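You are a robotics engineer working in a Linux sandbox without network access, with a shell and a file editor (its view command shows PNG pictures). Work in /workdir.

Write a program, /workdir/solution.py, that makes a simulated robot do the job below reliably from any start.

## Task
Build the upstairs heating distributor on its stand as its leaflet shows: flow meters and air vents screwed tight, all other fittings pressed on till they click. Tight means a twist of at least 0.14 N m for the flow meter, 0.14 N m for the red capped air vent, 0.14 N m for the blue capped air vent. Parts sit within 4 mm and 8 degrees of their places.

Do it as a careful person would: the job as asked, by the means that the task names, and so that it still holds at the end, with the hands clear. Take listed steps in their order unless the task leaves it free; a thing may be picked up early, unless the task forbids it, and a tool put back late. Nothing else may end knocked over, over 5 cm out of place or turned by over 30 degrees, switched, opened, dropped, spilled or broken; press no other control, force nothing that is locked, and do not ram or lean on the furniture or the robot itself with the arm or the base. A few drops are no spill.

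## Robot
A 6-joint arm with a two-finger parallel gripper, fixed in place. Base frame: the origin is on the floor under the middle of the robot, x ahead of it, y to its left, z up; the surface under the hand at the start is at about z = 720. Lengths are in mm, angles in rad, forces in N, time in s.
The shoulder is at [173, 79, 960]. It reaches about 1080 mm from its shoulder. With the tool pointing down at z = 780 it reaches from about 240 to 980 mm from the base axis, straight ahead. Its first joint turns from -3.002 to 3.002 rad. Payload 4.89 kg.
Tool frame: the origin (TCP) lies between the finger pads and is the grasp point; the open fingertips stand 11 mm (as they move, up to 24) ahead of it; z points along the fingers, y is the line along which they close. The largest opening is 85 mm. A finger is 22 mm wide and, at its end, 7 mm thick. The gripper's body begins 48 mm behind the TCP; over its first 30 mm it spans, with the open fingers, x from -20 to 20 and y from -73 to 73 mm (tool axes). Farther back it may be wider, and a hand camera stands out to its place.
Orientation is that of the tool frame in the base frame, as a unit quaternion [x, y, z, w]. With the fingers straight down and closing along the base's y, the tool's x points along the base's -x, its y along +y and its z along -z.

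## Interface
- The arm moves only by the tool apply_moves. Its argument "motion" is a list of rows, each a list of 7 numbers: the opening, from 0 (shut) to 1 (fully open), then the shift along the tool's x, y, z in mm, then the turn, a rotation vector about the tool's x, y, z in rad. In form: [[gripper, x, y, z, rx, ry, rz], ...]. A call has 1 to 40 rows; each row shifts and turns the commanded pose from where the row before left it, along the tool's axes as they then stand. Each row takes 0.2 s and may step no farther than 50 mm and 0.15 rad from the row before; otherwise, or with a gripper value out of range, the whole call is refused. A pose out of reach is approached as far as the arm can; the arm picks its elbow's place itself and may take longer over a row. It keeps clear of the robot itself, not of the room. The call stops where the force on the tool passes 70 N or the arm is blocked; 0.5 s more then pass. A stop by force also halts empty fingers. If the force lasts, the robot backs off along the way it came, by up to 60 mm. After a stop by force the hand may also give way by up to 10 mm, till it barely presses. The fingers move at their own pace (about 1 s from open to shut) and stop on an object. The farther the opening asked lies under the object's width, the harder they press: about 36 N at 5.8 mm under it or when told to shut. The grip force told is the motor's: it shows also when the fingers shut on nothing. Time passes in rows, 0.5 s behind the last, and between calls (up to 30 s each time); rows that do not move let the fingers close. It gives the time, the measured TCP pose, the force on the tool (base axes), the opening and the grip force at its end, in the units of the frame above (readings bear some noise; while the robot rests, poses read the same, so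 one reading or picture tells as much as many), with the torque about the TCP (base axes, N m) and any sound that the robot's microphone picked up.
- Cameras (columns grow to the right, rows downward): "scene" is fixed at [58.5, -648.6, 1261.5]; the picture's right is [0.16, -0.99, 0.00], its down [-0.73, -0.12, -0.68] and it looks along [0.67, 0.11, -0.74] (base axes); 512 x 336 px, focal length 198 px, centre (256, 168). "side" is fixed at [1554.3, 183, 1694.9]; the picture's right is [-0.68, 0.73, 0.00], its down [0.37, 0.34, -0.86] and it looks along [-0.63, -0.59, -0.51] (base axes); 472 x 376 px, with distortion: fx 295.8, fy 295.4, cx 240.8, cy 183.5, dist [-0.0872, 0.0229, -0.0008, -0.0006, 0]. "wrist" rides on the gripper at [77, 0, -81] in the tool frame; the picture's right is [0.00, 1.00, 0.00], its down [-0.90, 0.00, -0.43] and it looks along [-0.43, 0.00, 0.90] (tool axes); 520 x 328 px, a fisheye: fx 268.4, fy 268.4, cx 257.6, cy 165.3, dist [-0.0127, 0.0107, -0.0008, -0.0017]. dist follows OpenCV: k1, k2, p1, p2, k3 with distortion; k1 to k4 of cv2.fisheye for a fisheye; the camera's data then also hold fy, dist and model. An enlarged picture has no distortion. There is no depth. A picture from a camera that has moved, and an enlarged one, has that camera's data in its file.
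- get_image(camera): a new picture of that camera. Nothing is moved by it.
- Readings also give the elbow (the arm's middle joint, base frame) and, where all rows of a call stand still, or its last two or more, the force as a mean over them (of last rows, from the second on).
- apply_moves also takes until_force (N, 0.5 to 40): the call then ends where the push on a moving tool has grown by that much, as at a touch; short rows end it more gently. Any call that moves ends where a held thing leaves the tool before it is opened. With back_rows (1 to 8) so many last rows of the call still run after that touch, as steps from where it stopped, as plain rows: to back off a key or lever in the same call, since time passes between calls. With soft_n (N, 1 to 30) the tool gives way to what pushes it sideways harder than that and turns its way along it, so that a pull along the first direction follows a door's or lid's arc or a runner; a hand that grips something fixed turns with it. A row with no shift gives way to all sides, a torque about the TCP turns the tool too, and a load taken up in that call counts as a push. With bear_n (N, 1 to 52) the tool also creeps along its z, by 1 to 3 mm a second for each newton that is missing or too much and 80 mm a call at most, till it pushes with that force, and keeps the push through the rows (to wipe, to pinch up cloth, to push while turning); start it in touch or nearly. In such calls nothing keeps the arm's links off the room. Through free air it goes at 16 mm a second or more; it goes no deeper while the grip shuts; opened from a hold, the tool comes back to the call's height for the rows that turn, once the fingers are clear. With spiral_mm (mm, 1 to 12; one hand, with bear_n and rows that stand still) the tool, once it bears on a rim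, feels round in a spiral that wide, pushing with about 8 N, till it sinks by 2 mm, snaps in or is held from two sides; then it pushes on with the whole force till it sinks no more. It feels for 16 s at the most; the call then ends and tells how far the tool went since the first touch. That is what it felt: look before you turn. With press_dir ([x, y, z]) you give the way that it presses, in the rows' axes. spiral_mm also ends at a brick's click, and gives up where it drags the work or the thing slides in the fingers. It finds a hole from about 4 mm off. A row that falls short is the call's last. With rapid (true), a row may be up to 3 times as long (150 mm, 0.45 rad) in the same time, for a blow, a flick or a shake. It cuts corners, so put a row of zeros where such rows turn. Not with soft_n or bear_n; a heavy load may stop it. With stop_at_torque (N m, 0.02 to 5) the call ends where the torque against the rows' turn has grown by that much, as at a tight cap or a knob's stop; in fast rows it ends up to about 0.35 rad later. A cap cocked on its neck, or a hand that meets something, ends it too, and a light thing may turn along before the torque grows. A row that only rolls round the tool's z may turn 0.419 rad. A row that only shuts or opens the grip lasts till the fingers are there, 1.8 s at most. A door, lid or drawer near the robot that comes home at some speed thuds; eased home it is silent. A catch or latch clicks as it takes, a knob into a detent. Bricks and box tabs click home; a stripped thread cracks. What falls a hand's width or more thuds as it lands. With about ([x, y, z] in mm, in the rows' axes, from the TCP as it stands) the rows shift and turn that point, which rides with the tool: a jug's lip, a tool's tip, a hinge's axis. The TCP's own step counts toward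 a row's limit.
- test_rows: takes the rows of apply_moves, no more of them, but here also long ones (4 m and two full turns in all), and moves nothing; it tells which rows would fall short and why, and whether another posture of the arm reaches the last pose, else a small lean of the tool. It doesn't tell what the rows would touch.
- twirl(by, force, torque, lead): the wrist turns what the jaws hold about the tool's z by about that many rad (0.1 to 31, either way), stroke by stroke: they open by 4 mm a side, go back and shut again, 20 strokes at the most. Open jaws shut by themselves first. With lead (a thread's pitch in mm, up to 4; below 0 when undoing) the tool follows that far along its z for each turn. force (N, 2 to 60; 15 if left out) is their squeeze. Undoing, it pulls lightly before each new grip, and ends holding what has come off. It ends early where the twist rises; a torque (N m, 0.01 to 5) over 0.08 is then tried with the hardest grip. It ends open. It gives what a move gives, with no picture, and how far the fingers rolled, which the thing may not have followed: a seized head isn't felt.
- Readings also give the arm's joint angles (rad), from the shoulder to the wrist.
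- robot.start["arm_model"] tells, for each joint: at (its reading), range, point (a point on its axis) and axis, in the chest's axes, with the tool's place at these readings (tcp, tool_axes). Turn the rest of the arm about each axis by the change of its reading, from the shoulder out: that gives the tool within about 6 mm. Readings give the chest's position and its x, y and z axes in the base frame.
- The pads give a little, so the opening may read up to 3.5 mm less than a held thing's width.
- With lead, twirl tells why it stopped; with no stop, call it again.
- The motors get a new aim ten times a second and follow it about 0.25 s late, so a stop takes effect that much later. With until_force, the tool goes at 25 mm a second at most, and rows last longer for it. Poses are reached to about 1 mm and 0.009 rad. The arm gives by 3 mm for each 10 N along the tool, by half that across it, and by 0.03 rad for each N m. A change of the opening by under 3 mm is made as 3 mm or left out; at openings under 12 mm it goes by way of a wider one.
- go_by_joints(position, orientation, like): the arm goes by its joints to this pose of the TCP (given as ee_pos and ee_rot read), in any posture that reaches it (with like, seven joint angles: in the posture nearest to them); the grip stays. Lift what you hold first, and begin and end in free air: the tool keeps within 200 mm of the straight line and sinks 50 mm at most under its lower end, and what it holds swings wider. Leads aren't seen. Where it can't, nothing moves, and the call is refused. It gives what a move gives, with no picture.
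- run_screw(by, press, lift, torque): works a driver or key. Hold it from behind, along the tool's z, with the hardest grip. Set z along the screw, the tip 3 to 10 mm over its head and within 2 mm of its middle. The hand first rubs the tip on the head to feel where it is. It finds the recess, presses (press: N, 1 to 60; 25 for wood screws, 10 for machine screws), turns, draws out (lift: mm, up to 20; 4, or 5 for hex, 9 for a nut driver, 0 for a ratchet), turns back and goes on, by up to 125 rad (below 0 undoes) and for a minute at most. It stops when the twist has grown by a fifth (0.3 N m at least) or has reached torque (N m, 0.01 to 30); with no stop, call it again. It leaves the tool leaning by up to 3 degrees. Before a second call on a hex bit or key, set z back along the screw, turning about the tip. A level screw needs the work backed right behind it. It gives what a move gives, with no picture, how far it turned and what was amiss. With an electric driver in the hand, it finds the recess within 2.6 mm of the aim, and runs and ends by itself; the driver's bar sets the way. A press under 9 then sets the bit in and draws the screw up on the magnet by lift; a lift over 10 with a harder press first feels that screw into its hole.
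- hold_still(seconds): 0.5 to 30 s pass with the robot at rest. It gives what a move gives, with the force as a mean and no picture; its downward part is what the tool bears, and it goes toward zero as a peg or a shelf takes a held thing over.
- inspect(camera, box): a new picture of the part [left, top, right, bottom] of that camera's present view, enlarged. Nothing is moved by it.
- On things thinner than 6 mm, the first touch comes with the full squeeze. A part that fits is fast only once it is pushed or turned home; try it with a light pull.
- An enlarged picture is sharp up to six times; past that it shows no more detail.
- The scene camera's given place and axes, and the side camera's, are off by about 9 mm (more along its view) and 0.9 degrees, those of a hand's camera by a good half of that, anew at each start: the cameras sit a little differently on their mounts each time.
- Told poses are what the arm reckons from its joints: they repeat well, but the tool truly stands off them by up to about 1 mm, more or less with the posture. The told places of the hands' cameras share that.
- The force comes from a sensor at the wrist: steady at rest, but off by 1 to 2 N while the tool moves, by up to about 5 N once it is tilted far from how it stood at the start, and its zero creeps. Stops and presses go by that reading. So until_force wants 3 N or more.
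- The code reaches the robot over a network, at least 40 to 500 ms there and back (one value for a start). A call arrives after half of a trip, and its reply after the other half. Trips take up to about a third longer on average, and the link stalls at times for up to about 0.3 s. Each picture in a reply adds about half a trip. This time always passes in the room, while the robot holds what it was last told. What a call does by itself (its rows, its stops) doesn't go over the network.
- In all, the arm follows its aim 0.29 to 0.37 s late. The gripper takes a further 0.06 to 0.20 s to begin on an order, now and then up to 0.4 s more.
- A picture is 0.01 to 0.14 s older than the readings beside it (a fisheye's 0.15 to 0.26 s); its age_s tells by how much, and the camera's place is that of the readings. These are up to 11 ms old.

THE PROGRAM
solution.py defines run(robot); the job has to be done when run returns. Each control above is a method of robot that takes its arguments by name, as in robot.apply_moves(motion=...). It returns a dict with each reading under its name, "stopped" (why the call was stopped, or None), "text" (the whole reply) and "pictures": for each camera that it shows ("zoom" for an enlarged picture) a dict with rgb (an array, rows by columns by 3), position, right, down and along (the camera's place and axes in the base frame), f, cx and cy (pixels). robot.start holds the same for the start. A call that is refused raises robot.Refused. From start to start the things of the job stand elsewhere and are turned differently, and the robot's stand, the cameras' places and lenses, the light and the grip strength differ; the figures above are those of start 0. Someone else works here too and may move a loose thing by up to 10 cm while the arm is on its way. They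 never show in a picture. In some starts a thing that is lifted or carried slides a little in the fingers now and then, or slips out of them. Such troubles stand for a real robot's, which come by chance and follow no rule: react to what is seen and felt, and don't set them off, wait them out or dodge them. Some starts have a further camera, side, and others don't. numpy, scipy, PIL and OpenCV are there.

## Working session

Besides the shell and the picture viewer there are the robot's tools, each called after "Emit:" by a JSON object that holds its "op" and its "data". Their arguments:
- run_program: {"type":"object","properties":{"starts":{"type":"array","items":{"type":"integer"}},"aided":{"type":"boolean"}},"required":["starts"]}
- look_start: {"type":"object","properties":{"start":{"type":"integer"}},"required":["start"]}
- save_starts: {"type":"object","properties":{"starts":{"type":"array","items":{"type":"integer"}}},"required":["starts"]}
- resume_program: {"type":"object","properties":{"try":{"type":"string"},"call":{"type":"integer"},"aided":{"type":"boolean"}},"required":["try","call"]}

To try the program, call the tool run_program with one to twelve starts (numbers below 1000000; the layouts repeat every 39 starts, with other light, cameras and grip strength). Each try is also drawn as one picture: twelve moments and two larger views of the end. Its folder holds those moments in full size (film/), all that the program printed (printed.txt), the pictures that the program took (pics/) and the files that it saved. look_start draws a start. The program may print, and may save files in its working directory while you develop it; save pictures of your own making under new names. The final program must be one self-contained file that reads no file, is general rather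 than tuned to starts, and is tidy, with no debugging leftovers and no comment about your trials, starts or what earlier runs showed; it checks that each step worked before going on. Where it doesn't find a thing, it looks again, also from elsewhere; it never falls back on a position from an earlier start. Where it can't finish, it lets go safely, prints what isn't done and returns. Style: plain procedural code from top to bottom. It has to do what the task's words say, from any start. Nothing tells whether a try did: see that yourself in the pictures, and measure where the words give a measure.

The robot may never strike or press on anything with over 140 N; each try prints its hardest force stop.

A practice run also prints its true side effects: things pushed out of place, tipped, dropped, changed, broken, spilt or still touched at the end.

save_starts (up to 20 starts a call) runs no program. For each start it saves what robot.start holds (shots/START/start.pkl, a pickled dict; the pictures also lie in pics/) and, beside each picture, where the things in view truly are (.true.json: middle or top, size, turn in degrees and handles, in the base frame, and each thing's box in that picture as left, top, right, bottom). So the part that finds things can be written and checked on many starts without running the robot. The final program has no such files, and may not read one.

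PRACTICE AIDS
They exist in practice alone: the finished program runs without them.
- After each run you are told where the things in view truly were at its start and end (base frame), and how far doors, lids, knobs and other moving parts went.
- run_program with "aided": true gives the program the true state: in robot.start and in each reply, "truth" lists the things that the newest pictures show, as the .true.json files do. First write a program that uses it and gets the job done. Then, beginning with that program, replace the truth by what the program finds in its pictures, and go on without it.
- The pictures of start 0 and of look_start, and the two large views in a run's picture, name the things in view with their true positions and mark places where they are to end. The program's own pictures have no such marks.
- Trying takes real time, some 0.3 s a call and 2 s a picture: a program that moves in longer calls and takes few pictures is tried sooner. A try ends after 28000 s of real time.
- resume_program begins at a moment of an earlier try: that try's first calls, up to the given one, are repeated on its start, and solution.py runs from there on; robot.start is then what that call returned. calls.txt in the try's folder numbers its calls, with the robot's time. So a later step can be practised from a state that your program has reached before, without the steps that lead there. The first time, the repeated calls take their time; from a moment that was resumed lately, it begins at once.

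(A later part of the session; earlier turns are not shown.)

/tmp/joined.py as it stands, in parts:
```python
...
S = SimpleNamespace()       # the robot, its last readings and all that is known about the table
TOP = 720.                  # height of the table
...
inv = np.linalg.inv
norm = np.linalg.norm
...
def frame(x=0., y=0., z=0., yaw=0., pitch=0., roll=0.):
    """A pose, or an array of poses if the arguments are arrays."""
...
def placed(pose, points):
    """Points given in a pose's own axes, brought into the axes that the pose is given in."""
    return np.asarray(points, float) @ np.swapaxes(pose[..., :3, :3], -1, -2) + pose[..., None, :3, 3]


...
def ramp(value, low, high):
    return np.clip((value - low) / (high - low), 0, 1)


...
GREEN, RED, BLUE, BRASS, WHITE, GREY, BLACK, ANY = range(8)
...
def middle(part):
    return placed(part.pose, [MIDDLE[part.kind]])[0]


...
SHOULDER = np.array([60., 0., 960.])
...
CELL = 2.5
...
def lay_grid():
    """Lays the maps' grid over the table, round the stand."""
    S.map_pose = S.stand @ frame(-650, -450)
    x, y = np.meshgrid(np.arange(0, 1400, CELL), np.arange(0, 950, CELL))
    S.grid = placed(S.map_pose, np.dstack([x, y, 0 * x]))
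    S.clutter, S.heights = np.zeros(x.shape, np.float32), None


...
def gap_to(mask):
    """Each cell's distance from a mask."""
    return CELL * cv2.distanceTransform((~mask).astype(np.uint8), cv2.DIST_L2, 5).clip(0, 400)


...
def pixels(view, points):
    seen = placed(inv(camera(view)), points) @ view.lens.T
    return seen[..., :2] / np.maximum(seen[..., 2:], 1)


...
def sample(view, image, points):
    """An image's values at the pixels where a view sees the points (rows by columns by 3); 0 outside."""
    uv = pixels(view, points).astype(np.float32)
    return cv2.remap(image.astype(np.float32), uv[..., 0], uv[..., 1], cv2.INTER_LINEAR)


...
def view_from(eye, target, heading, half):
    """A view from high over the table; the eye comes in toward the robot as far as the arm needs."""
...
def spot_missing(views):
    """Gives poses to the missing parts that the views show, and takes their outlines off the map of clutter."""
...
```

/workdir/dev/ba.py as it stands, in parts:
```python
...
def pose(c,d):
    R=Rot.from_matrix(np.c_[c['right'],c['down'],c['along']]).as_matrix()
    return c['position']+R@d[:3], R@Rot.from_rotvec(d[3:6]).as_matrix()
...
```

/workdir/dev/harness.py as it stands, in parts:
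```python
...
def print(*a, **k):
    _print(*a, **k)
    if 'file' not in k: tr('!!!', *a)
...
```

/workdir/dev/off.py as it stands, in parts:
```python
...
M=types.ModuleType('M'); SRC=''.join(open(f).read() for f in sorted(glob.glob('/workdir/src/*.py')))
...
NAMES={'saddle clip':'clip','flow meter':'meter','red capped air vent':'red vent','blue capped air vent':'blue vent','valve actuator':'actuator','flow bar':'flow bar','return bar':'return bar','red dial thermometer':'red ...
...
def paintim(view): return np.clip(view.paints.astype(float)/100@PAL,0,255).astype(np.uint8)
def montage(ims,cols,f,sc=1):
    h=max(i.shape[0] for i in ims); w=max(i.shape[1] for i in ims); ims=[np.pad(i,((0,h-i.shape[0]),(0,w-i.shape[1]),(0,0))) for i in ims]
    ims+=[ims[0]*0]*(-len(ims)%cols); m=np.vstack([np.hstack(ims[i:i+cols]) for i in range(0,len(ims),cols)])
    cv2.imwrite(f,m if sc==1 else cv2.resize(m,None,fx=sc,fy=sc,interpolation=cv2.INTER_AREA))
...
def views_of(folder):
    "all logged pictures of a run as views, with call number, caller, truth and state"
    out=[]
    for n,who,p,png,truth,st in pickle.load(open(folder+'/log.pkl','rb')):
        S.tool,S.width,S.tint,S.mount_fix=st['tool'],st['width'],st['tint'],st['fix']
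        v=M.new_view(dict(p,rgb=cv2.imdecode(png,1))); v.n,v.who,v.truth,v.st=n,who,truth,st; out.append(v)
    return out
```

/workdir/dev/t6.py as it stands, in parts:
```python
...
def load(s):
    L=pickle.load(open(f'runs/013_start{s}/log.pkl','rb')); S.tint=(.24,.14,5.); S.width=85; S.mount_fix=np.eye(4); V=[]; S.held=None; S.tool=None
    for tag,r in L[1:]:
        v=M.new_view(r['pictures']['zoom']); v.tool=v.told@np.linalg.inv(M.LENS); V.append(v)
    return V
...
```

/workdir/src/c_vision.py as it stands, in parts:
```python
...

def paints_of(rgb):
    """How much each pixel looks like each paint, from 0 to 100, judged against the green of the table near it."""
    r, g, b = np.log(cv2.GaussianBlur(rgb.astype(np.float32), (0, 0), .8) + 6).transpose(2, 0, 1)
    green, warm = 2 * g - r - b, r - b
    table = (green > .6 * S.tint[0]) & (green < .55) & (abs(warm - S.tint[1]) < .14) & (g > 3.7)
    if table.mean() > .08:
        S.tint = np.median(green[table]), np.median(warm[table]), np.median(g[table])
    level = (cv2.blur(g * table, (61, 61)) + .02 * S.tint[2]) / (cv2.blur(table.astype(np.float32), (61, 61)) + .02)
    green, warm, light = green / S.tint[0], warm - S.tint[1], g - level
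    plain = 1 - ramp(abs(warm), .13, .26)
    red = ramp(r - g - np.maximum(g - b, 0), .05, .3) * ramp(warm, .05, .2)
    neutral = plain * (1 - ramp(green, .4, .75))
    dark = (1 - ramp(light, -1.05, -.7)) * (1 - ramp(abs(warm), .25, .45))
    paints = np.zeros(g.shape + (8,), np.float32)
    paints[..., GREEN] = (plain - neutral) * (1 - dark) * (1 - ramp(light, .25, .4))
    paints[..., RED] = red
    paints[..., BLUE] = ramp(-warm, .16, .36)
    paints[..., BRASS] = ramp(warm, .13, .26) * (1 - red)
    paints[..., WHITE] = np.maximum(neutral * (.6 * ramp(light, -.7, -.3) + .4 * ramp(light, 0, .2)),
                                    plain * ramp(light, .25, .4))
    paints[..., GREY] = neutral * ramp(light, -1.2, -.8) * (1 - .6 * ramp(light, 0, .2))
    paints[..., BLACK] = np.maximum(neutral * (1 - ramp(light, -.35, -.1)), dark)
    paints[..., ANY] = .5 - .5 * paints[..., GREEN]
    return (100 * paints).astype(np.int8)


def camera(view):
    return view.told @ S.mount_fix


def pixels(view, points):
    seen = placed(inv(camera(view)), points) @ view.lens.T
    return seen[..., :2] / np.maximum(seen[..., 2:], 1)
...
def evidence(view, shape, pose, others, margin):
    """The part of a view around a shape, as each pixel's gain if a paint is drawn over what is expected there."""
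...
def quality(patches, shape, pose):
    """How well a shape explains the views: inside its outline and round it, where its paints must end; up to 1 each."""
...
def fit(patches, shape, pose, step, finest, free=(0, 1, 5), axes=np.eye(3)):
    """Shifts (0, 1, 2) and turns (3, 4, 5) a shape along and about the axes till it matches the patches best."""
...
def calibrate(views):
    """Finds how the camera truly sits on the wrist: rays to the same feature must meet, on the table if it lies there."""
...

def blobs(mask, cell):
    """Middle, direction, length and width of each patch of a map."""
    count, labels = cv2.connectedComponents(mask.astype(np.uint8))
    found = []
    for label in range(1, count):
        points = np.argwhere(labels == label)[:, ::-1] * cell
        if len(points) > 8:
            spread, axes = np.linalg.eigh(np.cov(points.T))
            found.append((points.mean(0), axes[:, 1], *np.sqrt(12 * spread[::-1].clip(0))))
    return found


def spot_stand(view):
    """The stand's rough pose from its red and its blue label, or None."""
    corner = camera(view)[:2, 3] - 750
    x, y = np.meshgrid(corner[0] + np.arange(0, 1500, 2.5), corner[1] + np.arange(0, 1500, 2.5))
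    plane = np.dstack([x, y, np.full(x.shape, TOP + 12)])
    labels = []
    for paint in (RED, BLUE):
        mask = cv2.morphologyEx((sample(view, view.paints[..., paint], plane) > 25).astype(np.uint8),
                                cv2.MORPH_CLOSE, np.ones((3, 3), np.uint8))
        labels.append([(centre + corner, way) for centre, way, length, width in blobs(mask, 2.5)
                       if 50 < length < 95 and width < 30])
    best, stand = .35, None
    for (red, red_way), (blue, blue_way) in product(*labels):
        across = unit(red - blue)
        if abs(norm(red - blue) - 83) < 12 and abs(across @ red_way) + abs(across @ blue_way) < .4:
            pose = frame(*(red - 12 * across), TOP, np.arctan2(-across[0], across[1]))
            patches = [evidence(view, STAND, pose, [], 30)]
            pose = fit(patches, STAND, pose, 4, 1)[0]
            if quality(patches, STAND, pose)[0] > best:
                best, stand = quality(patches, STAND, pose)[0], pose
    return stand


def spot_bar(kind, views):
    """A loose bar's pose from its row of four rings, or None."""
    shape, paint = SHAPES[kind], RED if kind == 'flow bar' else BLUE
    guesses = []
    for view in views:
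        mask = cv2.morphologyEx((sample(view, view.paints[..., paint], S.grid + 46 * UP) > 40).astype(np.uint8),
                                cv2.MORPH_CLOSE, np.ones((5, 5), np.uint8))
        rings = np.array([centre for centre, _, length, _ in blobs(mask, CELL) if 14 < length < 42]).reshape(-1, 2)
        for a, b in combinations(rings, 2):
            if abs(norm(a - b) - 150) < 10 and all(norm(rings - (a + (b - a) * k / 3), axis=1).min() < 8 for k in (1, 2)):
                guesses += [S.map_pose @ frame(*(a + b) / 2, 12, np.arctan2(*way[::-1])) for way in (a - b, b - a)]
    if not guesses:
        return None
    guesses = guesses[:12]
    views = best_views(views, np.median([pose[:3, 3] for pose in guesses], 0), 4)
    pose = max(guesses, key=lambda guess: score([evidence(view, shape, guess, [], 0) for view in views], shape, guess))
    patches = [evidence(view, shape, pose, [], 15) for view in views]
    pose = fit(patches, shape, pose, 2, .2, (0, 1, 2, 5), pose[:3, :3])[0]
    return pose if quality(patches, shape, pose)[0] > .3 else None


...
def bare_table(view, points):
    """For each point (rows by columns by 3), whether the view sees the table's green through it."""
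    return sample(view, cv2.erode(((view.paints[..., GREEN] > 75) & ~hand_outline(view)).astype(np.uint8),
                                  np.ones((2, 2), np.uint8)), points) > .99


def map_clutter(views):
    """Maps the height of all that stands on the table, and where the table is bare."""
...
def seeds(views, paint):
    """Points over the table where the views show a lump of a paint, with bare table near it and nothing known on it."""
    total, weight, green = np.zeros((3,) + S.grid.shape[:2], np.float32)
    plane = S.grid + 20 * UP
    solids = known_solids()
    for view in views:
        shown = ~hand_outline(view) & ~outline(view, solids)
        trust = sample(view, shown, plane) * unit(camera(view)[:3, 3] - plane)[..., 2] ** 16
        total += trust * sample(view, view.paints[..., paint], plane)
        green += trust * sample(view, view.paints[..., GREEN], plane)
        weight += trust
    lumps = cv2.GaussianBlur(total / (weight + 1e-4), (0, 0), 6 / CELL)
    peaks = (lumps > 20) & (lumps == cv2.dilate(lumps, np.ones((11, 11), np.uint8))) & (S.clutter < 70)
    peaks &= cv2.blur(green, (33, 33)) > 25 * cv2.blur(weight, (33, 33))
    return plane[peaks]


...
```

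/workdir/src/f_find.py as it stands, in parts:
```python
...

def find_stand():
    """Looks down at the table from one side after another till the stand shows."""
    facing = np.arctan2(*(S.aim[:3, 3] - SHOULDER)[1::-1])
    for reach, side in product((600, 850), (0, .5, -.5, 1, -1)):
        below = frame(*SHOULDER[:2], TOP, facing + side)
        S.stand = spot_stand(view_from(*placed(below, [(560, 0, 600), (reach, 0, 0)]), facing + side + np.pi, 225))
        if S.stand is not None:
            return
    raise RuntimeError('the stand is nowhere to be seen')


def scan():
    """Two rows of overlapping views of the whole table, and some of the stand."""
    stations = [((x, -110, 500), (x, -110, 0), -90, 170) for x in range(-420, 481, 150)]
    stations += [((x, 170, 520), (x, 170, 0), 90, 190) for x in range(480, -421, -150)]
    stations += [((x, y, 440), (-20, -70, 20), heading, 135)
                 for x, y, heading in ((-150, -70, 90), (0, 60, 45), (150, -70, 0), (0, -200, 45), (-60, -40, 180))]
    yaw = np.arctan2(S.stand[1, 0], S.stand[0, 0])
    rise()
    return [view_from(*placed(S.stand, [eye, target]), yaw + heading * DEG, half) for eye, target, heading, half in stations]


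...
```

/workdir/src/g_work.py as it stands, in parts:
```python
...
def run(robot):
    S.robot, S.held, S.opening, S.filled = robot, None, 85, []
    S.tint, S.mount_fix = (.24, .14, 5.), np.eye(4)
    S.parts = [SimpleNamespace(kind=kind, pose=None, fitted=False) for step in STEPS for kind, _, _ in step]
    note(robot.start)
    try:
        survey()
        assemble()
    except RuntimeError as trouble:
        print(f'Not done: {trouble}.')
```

View /workdir/view/a.png

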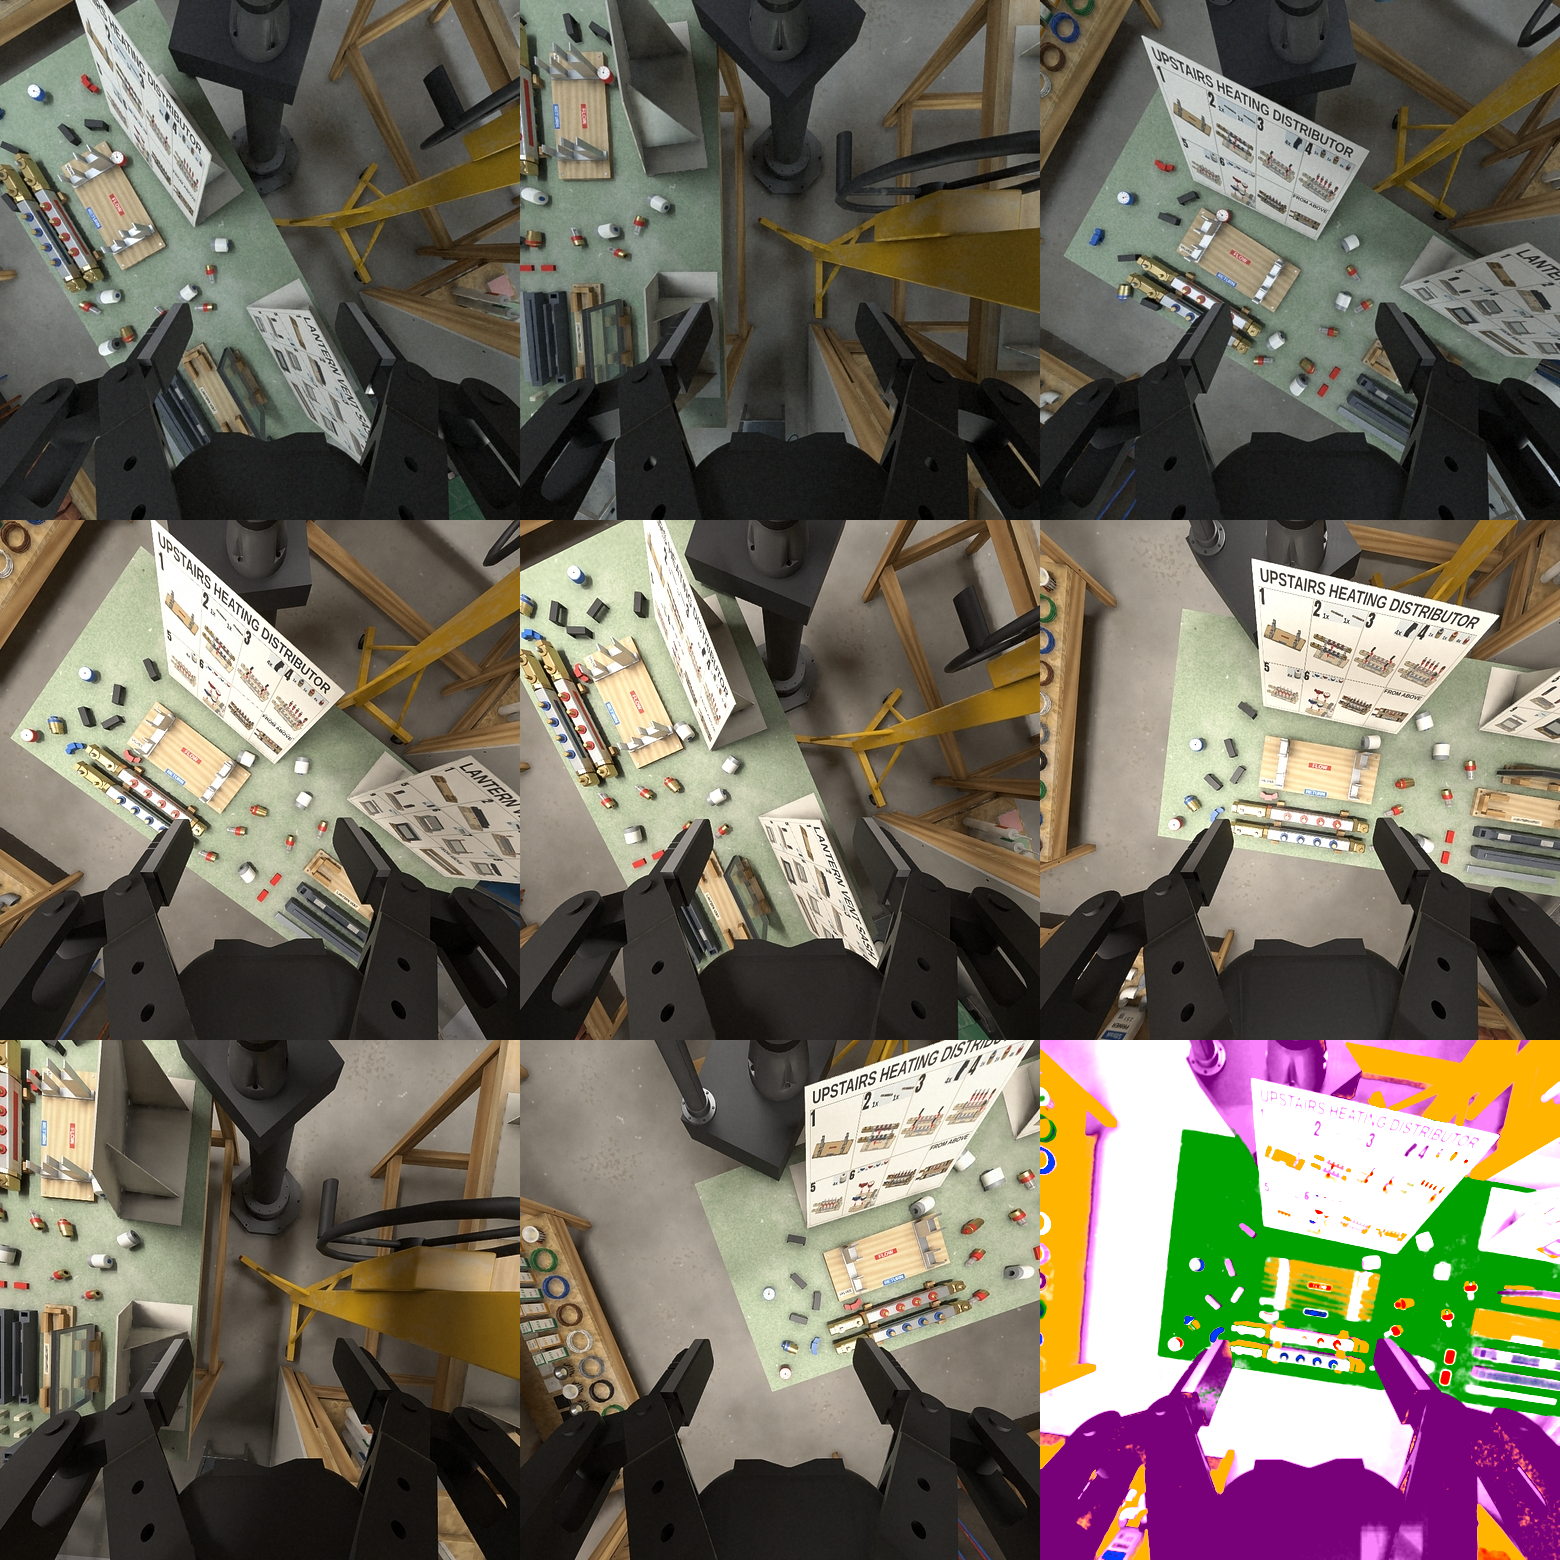

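```bash
cd /workdir; python - <<'EOF'
p='src/c_vision.py'; s=open(p).read()
a=s.index('def paints_of'); b=s.index('def camera(')
s=s[:a]+'''def paints_of(rgb):
    """How much each pixel looks like each paint, from 0 to 100, judged against the green of the table near it."""
    smooth = cv2.GaussianBlur(rgb.astype(np.float32), (0, 0), .8)
    r, g, b = np.log(smooth + 6).transpose(2, 0, 1)
    green, warm = 2 * g - r - b, r - b
    glare = ramp(smooth[..., 0], 225, 240) * ramp(r - g, -.01, .01)
    greenish = (green > .14) & (green < .55) & (g > 3.7) & (glare < .5)
    if S.tint is None:
        S.tint = [np.median(value[greenish & (g > r - .02)]) for value in (green, warm, g)]
    table = greenish & (abs(warm - S.tint[1]) < .12)
    if table.mean() > .08:
        S.tint = [np.median(value[table]) for value in (green, warm, g)]
    level = (cv2.blur(g * table, (61, 61)) + .02 * S.tint[2]) / (cv2.blur(table.astype(np.float32), (61, 61)) + .02)
    green, warm, light = green / S.tint[0], warm - S.tint[1], g - level
    plain = 1 - ramp(abs(warm), .13, .26)
    red = ramp(r - g - np.maximum(g - b, 0), .05, .3) * ramp(warm, .05, .2)
    neutral = plain * (1 - ramp(green, .4, .75))
    dark = (1 - ramp(light, -1.05, -.7)) * (1 - ramp(abs(warm), .25, .45))
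    bright = np.maximum(ramp(light, .25, .4), glare)
    paints = np.zeros(g.shape + (8,), np.float32)
    paints[..., GREEN] = (plain - neutral) * (1 - dark) * (1 - bright)
    paints[..., RED] = red
    paints[..., BLUE] = ramp(-warm, .16, .36)
    paints[..., BRASS] = np.maximum(ramp(warm, .13, .26), glare * ramp(warm, -.04, .04)) * (1 - red)
    paints[..., WHITE] = np.maximum(neutral * (.6 * ramp(light, -.7, -.3) + .4 * ramp(light, 0, .2)), plain * bright)
    paints[..., GREY] = neutral * ramp(light, -1.2, -.8) * (1 - .6 * ramp(light, 0, .2))
    paints[..., BLACK] = np.maximum(neutral * (1 - ramp(light, -.35, -.1)), dark)
    paints[..., ANY] = .5 - .5 * paints[..., GREEN]
    return (100 * paints).astype(np.int8)


'''+s[b:]
s=s.replace('''def spot_stand(view):
    """The stand's rough pose from its red and its blue label, or None."""
    corner = camera(view)[:2, 3] - 750
    x, y = np.meshgrid(corner[0] + np.arange(0, 1500, 2.5), corner[1] + np.arange(0, 1500, 2.5))
    plane = np.dstack([x, y, np.full(x.shape, TOP + 12)])
''','''def plane_under(view):
    """A grid of points under a view, at the height of the stand's board."""
    x, y = np.meshgrid(*camera(view)[:2, 3, None] + np.arange(-750, 750, CELL))
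    return np.dstack([x, y, np.full(x.shape, TOP + 12)])


def spot_stand(view):
    """The stand's rough pose from its red and its blue label, or None."""
    plane = plane_under(view)
''')
s=s.replace("labels.append([(centre + corner, way) for centre, way, length, width in blobs(mask, 2.5)\n                       if 50 < length < 95 and width < 30])",
"labels.append([(centre + plane[0, 0, :2], way) for centre, way, length, width in blobs(mask)\n                       if 45 < length < 100 and width < 32])")
s=s.replace("def blobs(mask, cell):","def blobs(mask):").replace("[:, ::-1] * cell","[:, ::-1] * CELL").replace("blobs(mask, CELL)","blobs(mask)")
open(p,'w').write(s)
p='src/f_find.py'; s=open(p).read()
a=s.index('def find_stand'); b=s.index('def scan')
s=s[:a]+'''def find_stand():
    """Looks down for the stand, first where the hand is, then from over other parts of the table that it has seen."""
    facing, seen = np.arctan2(*(S.aim[:3, 3] - SHOULDER)[1::-1]), []
    for share, reach in ((.5, 600), (.25, 600), (.75, 600), (.5, 600), (.3, 800), (.7, 800), (.5, 800)):
        below = frame(*SHOULDER[:2], TOP, facing)
        view = view_from(*placed(below, [(560, 0, 600), (reach, 0, 0)]), facing + np.pi, 225)
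        S.stand = spot_stand(view)
        if S.stand is not None:
            return
        plane = plane_under(view)
        x, y, _ = (plane[bare_table(view, plane)] - SHOULDER).T
        seen += list(np.arctan2(y, x)[abs(np.hypot(x, y) - 660) < 120])
        facing = np.quantile(seen or [facing], share)
    raise RuntimeError('the stand is nowhere to be seen')


'''+s[b:]
open(p,'w').write(s)
p='src/g_work.py'; s=open(p).read()
s=s.replace("(.24, .14, 5.), np.eye(4)","None, np.eye(4)")
open(p,'w').write(s)
EOF
cat > /tmp/w.py <<'EOF'
import sys; sys.path.insert(0,'dev')
from off import *
ims=[]
for s in range(12):
    V=[v for v in views_of(f'runs/014_start{s}') if 'find_stand' in v.who]
    for v in V:
        S.tint=None; v.paints=M.paints_of(v.rgb); st=M.spot_stand(v)
        print(s,np.array(S.tint),None if st is None else (st[:2,3],np.array(M.quality([M.evidence(v,M.STAND,st,[],30)],M.STAND,st))))
    if s in (7,11,0): ims+=[V[0].rgb[...,::-1],paintim(V[0])]
montage(ims,6,'view/a.png',.6)
EOF
python /tmp/w.py
```

```text
0 [0.24 0.1  5.08] (array([ 573.95, -501.57]), array([0.83, 0.88]))
1 [0.26 0.18 4.98] (array([ 599.13, -377.01]), array([0.79, 0.87]))
2 [0.23 0.13 5.01] (array([ 588.61, -381.01]), array([0.82, 0.98]))
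3 [0.24 0.13 4.97] (array([ 562.54, -415.09]), array([0.75, 1.  ]))
4 [0.23 0.08 5.  ] (array([ 666.86, -249.29]), array([0.75, 0.99]))
5 [0.26 0.05 4.93] (array([ 661.84, -237.3 ]), array([0.81, 0.98]))
6 [0.23 0.22 4.99] (array([ 564.27, -412.77]), array([0.78, 0.95]))
7 [ 0.24 -0.01  5.  ] (array([ 599.25, -307.15]), array([0.83, 0.97]))
7 [ 0.23 -0.01  4.91] None
7 [ 0.23 -0.01  4.93] (array([ 600.56, -307.59]), array([0.83, 0.93]))
8 [0.27 0.18 5.12] (array([ 564.99, -342.32]), array([0.83, 0.81]))
9 [0.22 0.18 5.1 ] (array([ 542.2 , -415.14]), array([0.8 , 0.96]))
10 [0.23 0.22 4.84] (array([ 598.61, -301.83]), array([0.83, 0.85]))
11 [0.21 0.13 5.3 ] None
11 [0.21 0.13 5.32] None
11 [0.21 0.13 5.28] None
11 [0.2  0.13 5.19] None
11 [0.21 0.13 5.26] (array([ 559.65, -270.81]), array([0.75, 0.97]))
```

View /workdir/view/a.png

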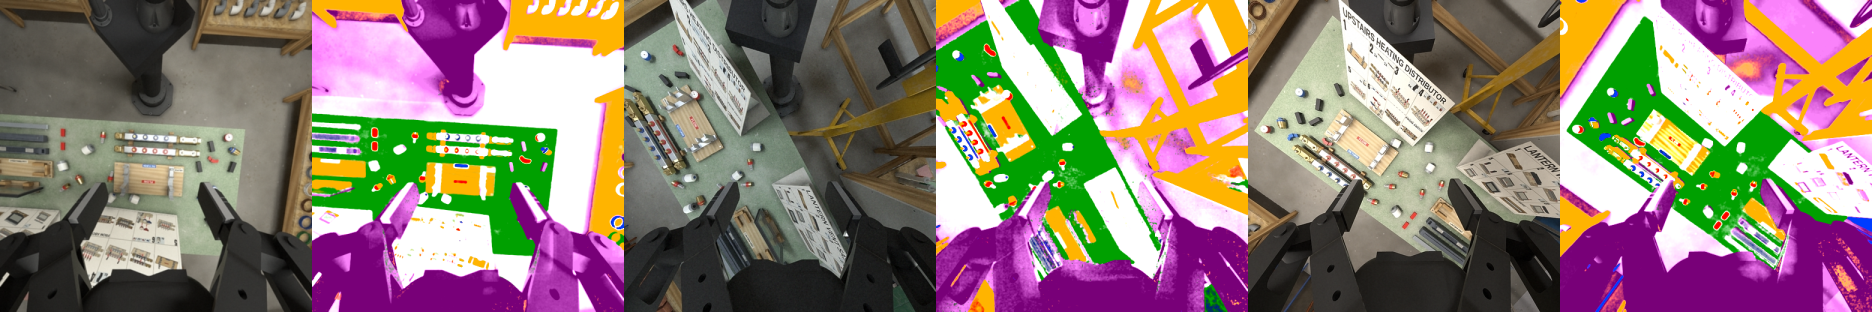

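```bash
cd /workdir; cat > /tmp/w.py <<'EOF'
import sys; sys.path.insert(0,'dev')
from off import *
ims=[]
V=[v for v in views_of('runs/014_start11') if 'find_stand' in v.who]
for v in V[0],V[2]:
    S.tint=None; v.paints=M.paints_of(v.rgb); u=M.pixels(v,[[552,-262,732]])[0].astype(int); w=np.s_[u[1]-50:u[1]+70,u[0]-60:u[0]+60]
    ims+=[cv2.resize(i[w],None,fx=4,fy=4,interpolation=0) for i in (v.rgb[...,::-1],paintim(v))]
    pl=M.plane_under(v)
    for paint in (1,2):
        mask=cv2.morphologyEx((M.sample(v,v.paints[...,paint],pl)>25).astype(np.uint8),cv2.MORPH_CLOSE,np.ones((3,3),np.uint8))
        print([( (c+pl[0,0,:2]).round(),round(l),round(w_)) for c,_,l,w_ in M.blobs(mask) if np.linalg.norm(c+pl[0,0,:2]-[570,-290])<70])
print(v.rgb[u[1]-8:u[1]+6:2,u[0]-6:u[0]+6:3].reshape(7,-1))
montage(ims,4,'view/a.png')
EOF
python /tmp/w.py
```

```text
[(array([ 537., -279.]), 39, 13), (array([ 568., -248.]), 15, 15)]
[(array([ 610., -328.]), 68, 15)]
[(array([ 539., -274.]), 42, 13), (array([ 568., -244.]), 17, 14)]
[(array([ 610., -323.]), 67, 15)]
[[255 231 182 255 227 179 255 232 183 255 229 181]
 [246 216 163 246 213 161 248 216 166 251 221 171]
 [255 239 198 255 231 184 254 223 174 241 209 160]
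 [236 162 146 202 116  95 252 194 165 254 202 167]
 [236 153 141 187  94  82 172  97  86 244 187 174]
 [255 216 182 234 170 144 255 215 196 255 229 213]
 [255 236 185 255 237 189 255 250 206 255 238 199]]
```

View /workdir/view/a.png

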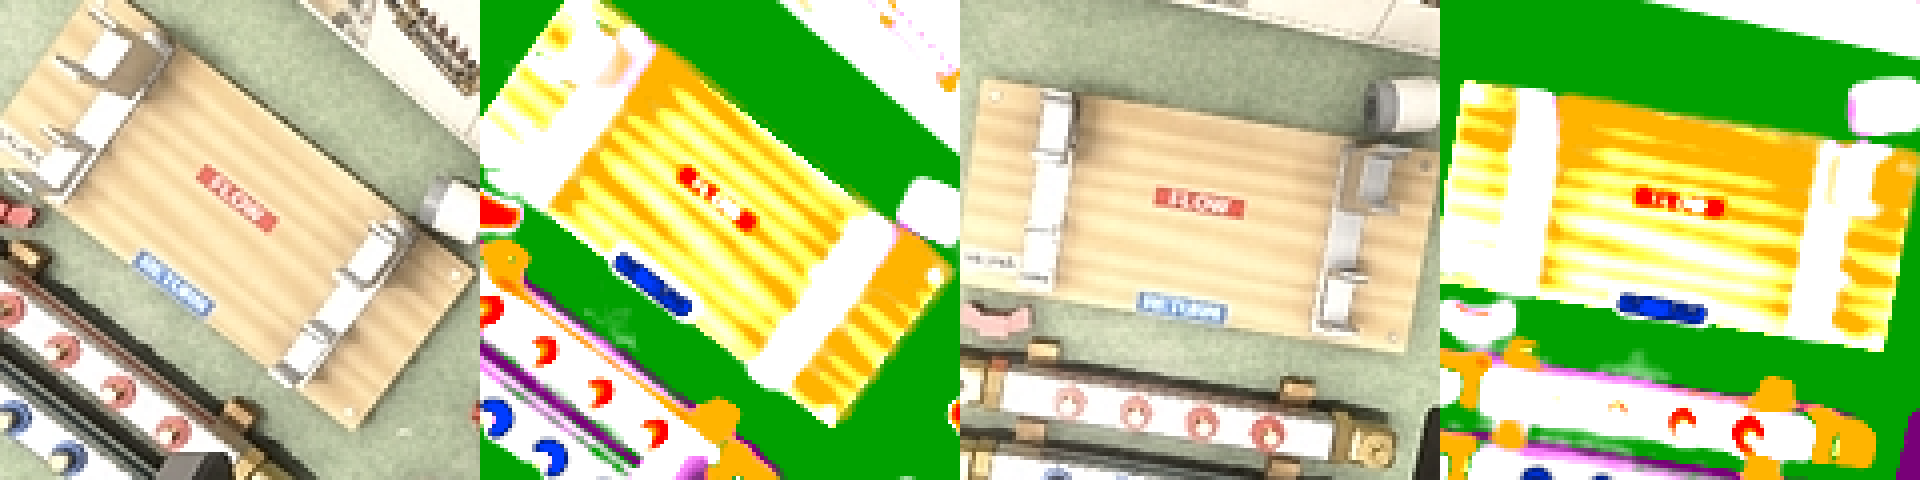

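```bash
cd /workdir; python - <<'EOF'
p='src/c_vision.py'; s=open(p).read()
s=s.replace('''    green, warm, light = green / S.tint[0], warm - S.tint[1], g - level
    plain = 1 - ramp(abs(warm), .13, .26)
    red = ramp(r - g - np.maximum(g - b, 0), .05, .3) * ramp(warm, .05, .2)
''','''    red = ramp(-green, .05, .22) * ramp(r - g, .06, .14)
    green, warm, light = green / S.tint[0], warm - S.tint[1], g - level
    plain = (1 - ramp(abs(warm), .13, .26)) * (1 - red)
''')
s=s.replace('''                                cv2.MORPH_CLOSE, np.ones((3, 3), np.uint8))
        labels''','''                                cv2.MORPH_CLOSE, np.ones((7, 7), np.uint8))
        labels''')
s=s.replace("    peaks &= cv2.blur(green, (33, 33)) > 25 * cv2.blur(weight, (33, 33))\n","    peaks &= (cv2.blur(green, (33, 33)) > 25 * cv2.blur(weight, (33, 33))) & (gap_to(S.table) < 15)\n")
open(p,'w').write(s)
EOF
cat > dev/t7.py <<'EOF'
# survey vision on logged runs: t7.py folder...   (saves the state for planning tests)
import sys; sys.path.insert(0,'dev')
from off import *
import os
cv2.setNumThreads(1)
def kind_of(name):
    if 'handle' in name: return name.split()[0]+' handle'
    return NAMES[name]
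def survey(folder):
    V=views_of(folder); S.tint=None; S.mount_fix=np.eye(4); S.held=None; S.stand=None; T={}
    for v in V:
        v.paints=M.paints_of(v.rgb)
        if 'find_stand' in v.who and S.stand is None: S.stand=M.spot_stand(v); first=v is V[0]
        if 'scan' in v.who or 'find_stand' in v.who:
            for x in v.truth or []: T[x['name'],tuple(x['centre'])]=x
    T=list(T.values()); V=[v for v in V if 'scan' in v.who][:19]; res=M.calibrate(V)
    S.stand=M.fit([M.evidence(v,M.STAND,S.stand,[],25) for v in V[-5:]],M.STAND,S.stand,2,.1)[0]
    S.parts=[types.SimpleNamespace(kind=k,pose=None,fitted=False) for st in M.STEPS for k,_,_ in st]
    M.lay_grid(); M.map_clutter(V); D=[]; sf=M.spot_fittings; M.spot_fittings=lambda v:D.extend(sf(v)); t=time.time(); M.spot_missing(V); M.spot_fittings=sf
    fb=[x for x in T if x['name']=='flow bar'][0]; e=np.linalg.inv(M.frame(*fb['centre'][:2],720,np.radians(fb['yaw']))@M.frame(34,150))@S.stand
    sp=lambda c:M.placed(np.linalg.inv(S.stand),[c])[0,:2].round()
    print(folder,first,'calib %.2f'%res,'stand',e[:2,3],'%.2f'%np.degrees(e[1,0]),'base',sp(M.SHOULDER),'t %.0f'%(time.time()-t),len(T))
    for p in S.parts:
        if p.pose is None: print('   MISSING',p.kind); continue
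        c=M.middle(p); m=[m for m in D if m.pose is p.pose]; tt=[x for x in T if x['name'] in NAMES and kind_of(x['name'])==p.kind or 'handle' in x['name'] and kind_of(x['name'])==p.kind]
        if not tt: print('   no truth',p.kind); continue
        x=min(tt,key=lambda x:np.linalg.norm(c[:2]-x['centre'][:2])); ax=p.pose[:3,2] if x['tilt']>45 else p.pose[:3,0]
        dy=(np.degrees(np.arctan2(ax[1],ax[0]))-x['yaw']+180)%360-180; dy=(dy+90)%180-90 if p.kind=='clip' else 0 if 'dial' in p.kind else dy
        tilt=np.degrees(np.arccos(p.pose[2,2].clip(-1,1)))
        if 'handle' in p.kind: dy=0
        if np.linalg.norm(c-x['centre'])>4.5 or abs(dy)>8 or abs(tilt-x['tilt'])>10 or (m and sum(m[0].quality)<1.2):
            print(f"   {p.kind:12s} at {sp(c)} err {(c-x['centre']).round(1)} yaw {dy:.0f} tilt {tilt:.0f}/{x['tilt']}",(round(m[0].score),np.array(m[0].quality)) if m else '')
    for m in D:
        if not any(p.pose is m.pose for p in S.parts) and sum(m.quality)>1.45: print('   unused',m.kind,sp(M.middle(m)),round(m.score),np.array(m.quality))
    S.aim=S.tool=V[-1].tool; S.truth=T
    os.makedirs('states',exist_ok=True); pickle.dump({k:v for k,v in vars(S).items() if k not in('room','heights','grid')},open('states/'+folder.split('start')[-1]+'.pkl','wb'))
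if __name__=='__main__':
    for f in sys.argv[1:]: survey(f)
EOF
python - <<'EOF'
import pickle
print({x['name'] for e in pickle.load(open('/workdir/runs/014_start0/log.pkl','rb')) for x in e[4]})
EOF
time (python dev/t7.py runs/014_start{0,1,2,3,4} > /tmp/a.txt 2>&1 & python dev/t7.py runs/014_start{5,6,8,9,10,11} > /tmp/b.txt 2>&1; wait); cat /tmp/a.txt /tmp/b.txt
```

```text
{'flow meter', 'flow bar', 'saddle clip', 'valve actuator', 'red capped air vent', 'return bar', 'blue capped air vent'}
runs/014_start0 True calib 0.32 stand [-1.72 -0.03] -0.00 base [   9. -717.] t 15 16
   no truth blue handle
   no truth red handle
   no truth blue dial
   no truth red dial
runs/014_start1 True calib 0.27 stand [-0.17  0.76] -0.03 base [-108.  648.] t 14 16
   clip         at [-219.    5.] err [-3.   2.4  0.5] yaw 1 tilt 180/0 (1115, array([0.67, 1.  ]))
   no truth blue handle
   no truth red handle
   no truth blue dial
   no truth red dial
runs/014_start2 True calib 0.38 stand [-0.05  0.72] -0.07 base [-109.  647.] t 14 16
   actuator     at [196.   4.] err [-3.9 -4.7  0. ] yaw -84 tilt 90/91 (1381, array([0.81, 0.68]))
   no truth blue handle
   no truth red handle
   no truth blue dial
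   no truth red dial
   unused red handle [ 454. -209.] 715 [0.54 0.92]
runs/014_start3 True calib 0.29 stand [-1.44  0.06] -0.07 base [-57. 647.] t 14 16
   clip         at [-40. 118.] err [-3.1  0.4  0.5] yaw -2 tilt 180/0 (1133, array([0.68, 1.  ]))
   actuator     at [194.  61.] err [-5.  -7.5  0. ] yaw 92 tilt 90/91 (1713, array([0.89, 0.73]))
   no truth blue handle
   no truth red handle
   no truth blue dial
   no truth red dial
runs/014_start4 True calib 0.33 stand [ 0.5  -0.06] -0.05 base [-250. -600.] t 12 16
   actuator     at [142. 123.] err [-0.7 -1.5  0. ] yaw 90 tilt 90/91 (1904, array([0.74, 1.  ]))
   no truth blue handle
   no truth red handle
   no truth blue dial
   no truth red dial
   unused red handle [ 452. -210.] 760 [0.56 0.95]
   unused red handle [ 452. -142.] 699 [0.55 0.94]
runs/014_start5 True calib 0.31 stand [0.52 0.9 ] 0.06 base [-257.  598.] t 12 16
   clip         at [-291. -249.] err [ 1.2 -0.8  0.5] yaw -0 tilt 180/0 (1109, array([0.65, 0.97]))
   clip         at [636.  62.] err [619.6 557.3   0.5] yaw -10 tilt 180/0 (1391, array([0.5 , 0.81]))
   no truth blue handle
   no truth red handle
   no truth blue dial
   no truth red dial
   unused red handle [ 454. -214.] 682 [0.52 0.94]
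runs/014_start6 True calib 0.30 stand [-0.85  0.39] -0.06 base [-58. 647.] t 14 16
   clip         at [-297. -189.] err [ 0.4 -1.6  0.5] yaw 0 tilt 180/0 (1018, array([0.66, 1.  ]))
   no truth blue handle
   no truth red handle
   no truth blue dial
   no truth red dial
   unused red handle [ 454. -211.] 722 [0.56 0.91]
   unused red handle [ 454. -146.] 683 [0.56 0.9 ]
runs/014_start8 True calib 0.29 stand [ 0.63 -0.51] 0.11 base [-108.  598.] t 15 16
   no truth blue handle
   no truth red handle
   no truth blue dial
   no truth red dial
   unused actuator [187. 482.] 1772 [0.69 0.82]
runs/014_start9 True calib 0.31 stand [0.25 0.78] -0.12 base [-60. 647.] t 15 16
   no truth blue handle
   no truth red handle
   no truth blue dial
   no truth red dial
   unused red handle [ 455. -208.] 748 [0.53 0.94]
runs/014_start10 True calib 0.37 stand [-0.76  2.11] 0.12 base [-156.  596.] t 15 16
   meter        at [ 417. -215.] err [-1.8  1.7  0. ] yaw 85 tilt 90/91 (1023, array([0.74, 0.81]))
   no truth blue handle
   no truth red handle
   no truth blue dial
   no truth red dial
runs/014_start11 True calib 0.31 stand [0.8  0.55] 0.09 base [-158.  548.] t 15 16
   no truth blue handle
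   no truth red handle
   no truth blue dial
   no truth red dial
   unused red handle [ 454. -142.] 658 [0.53 0.92]
real	2m29.157s
user	4m30.789s
sys	0m2.078s
```

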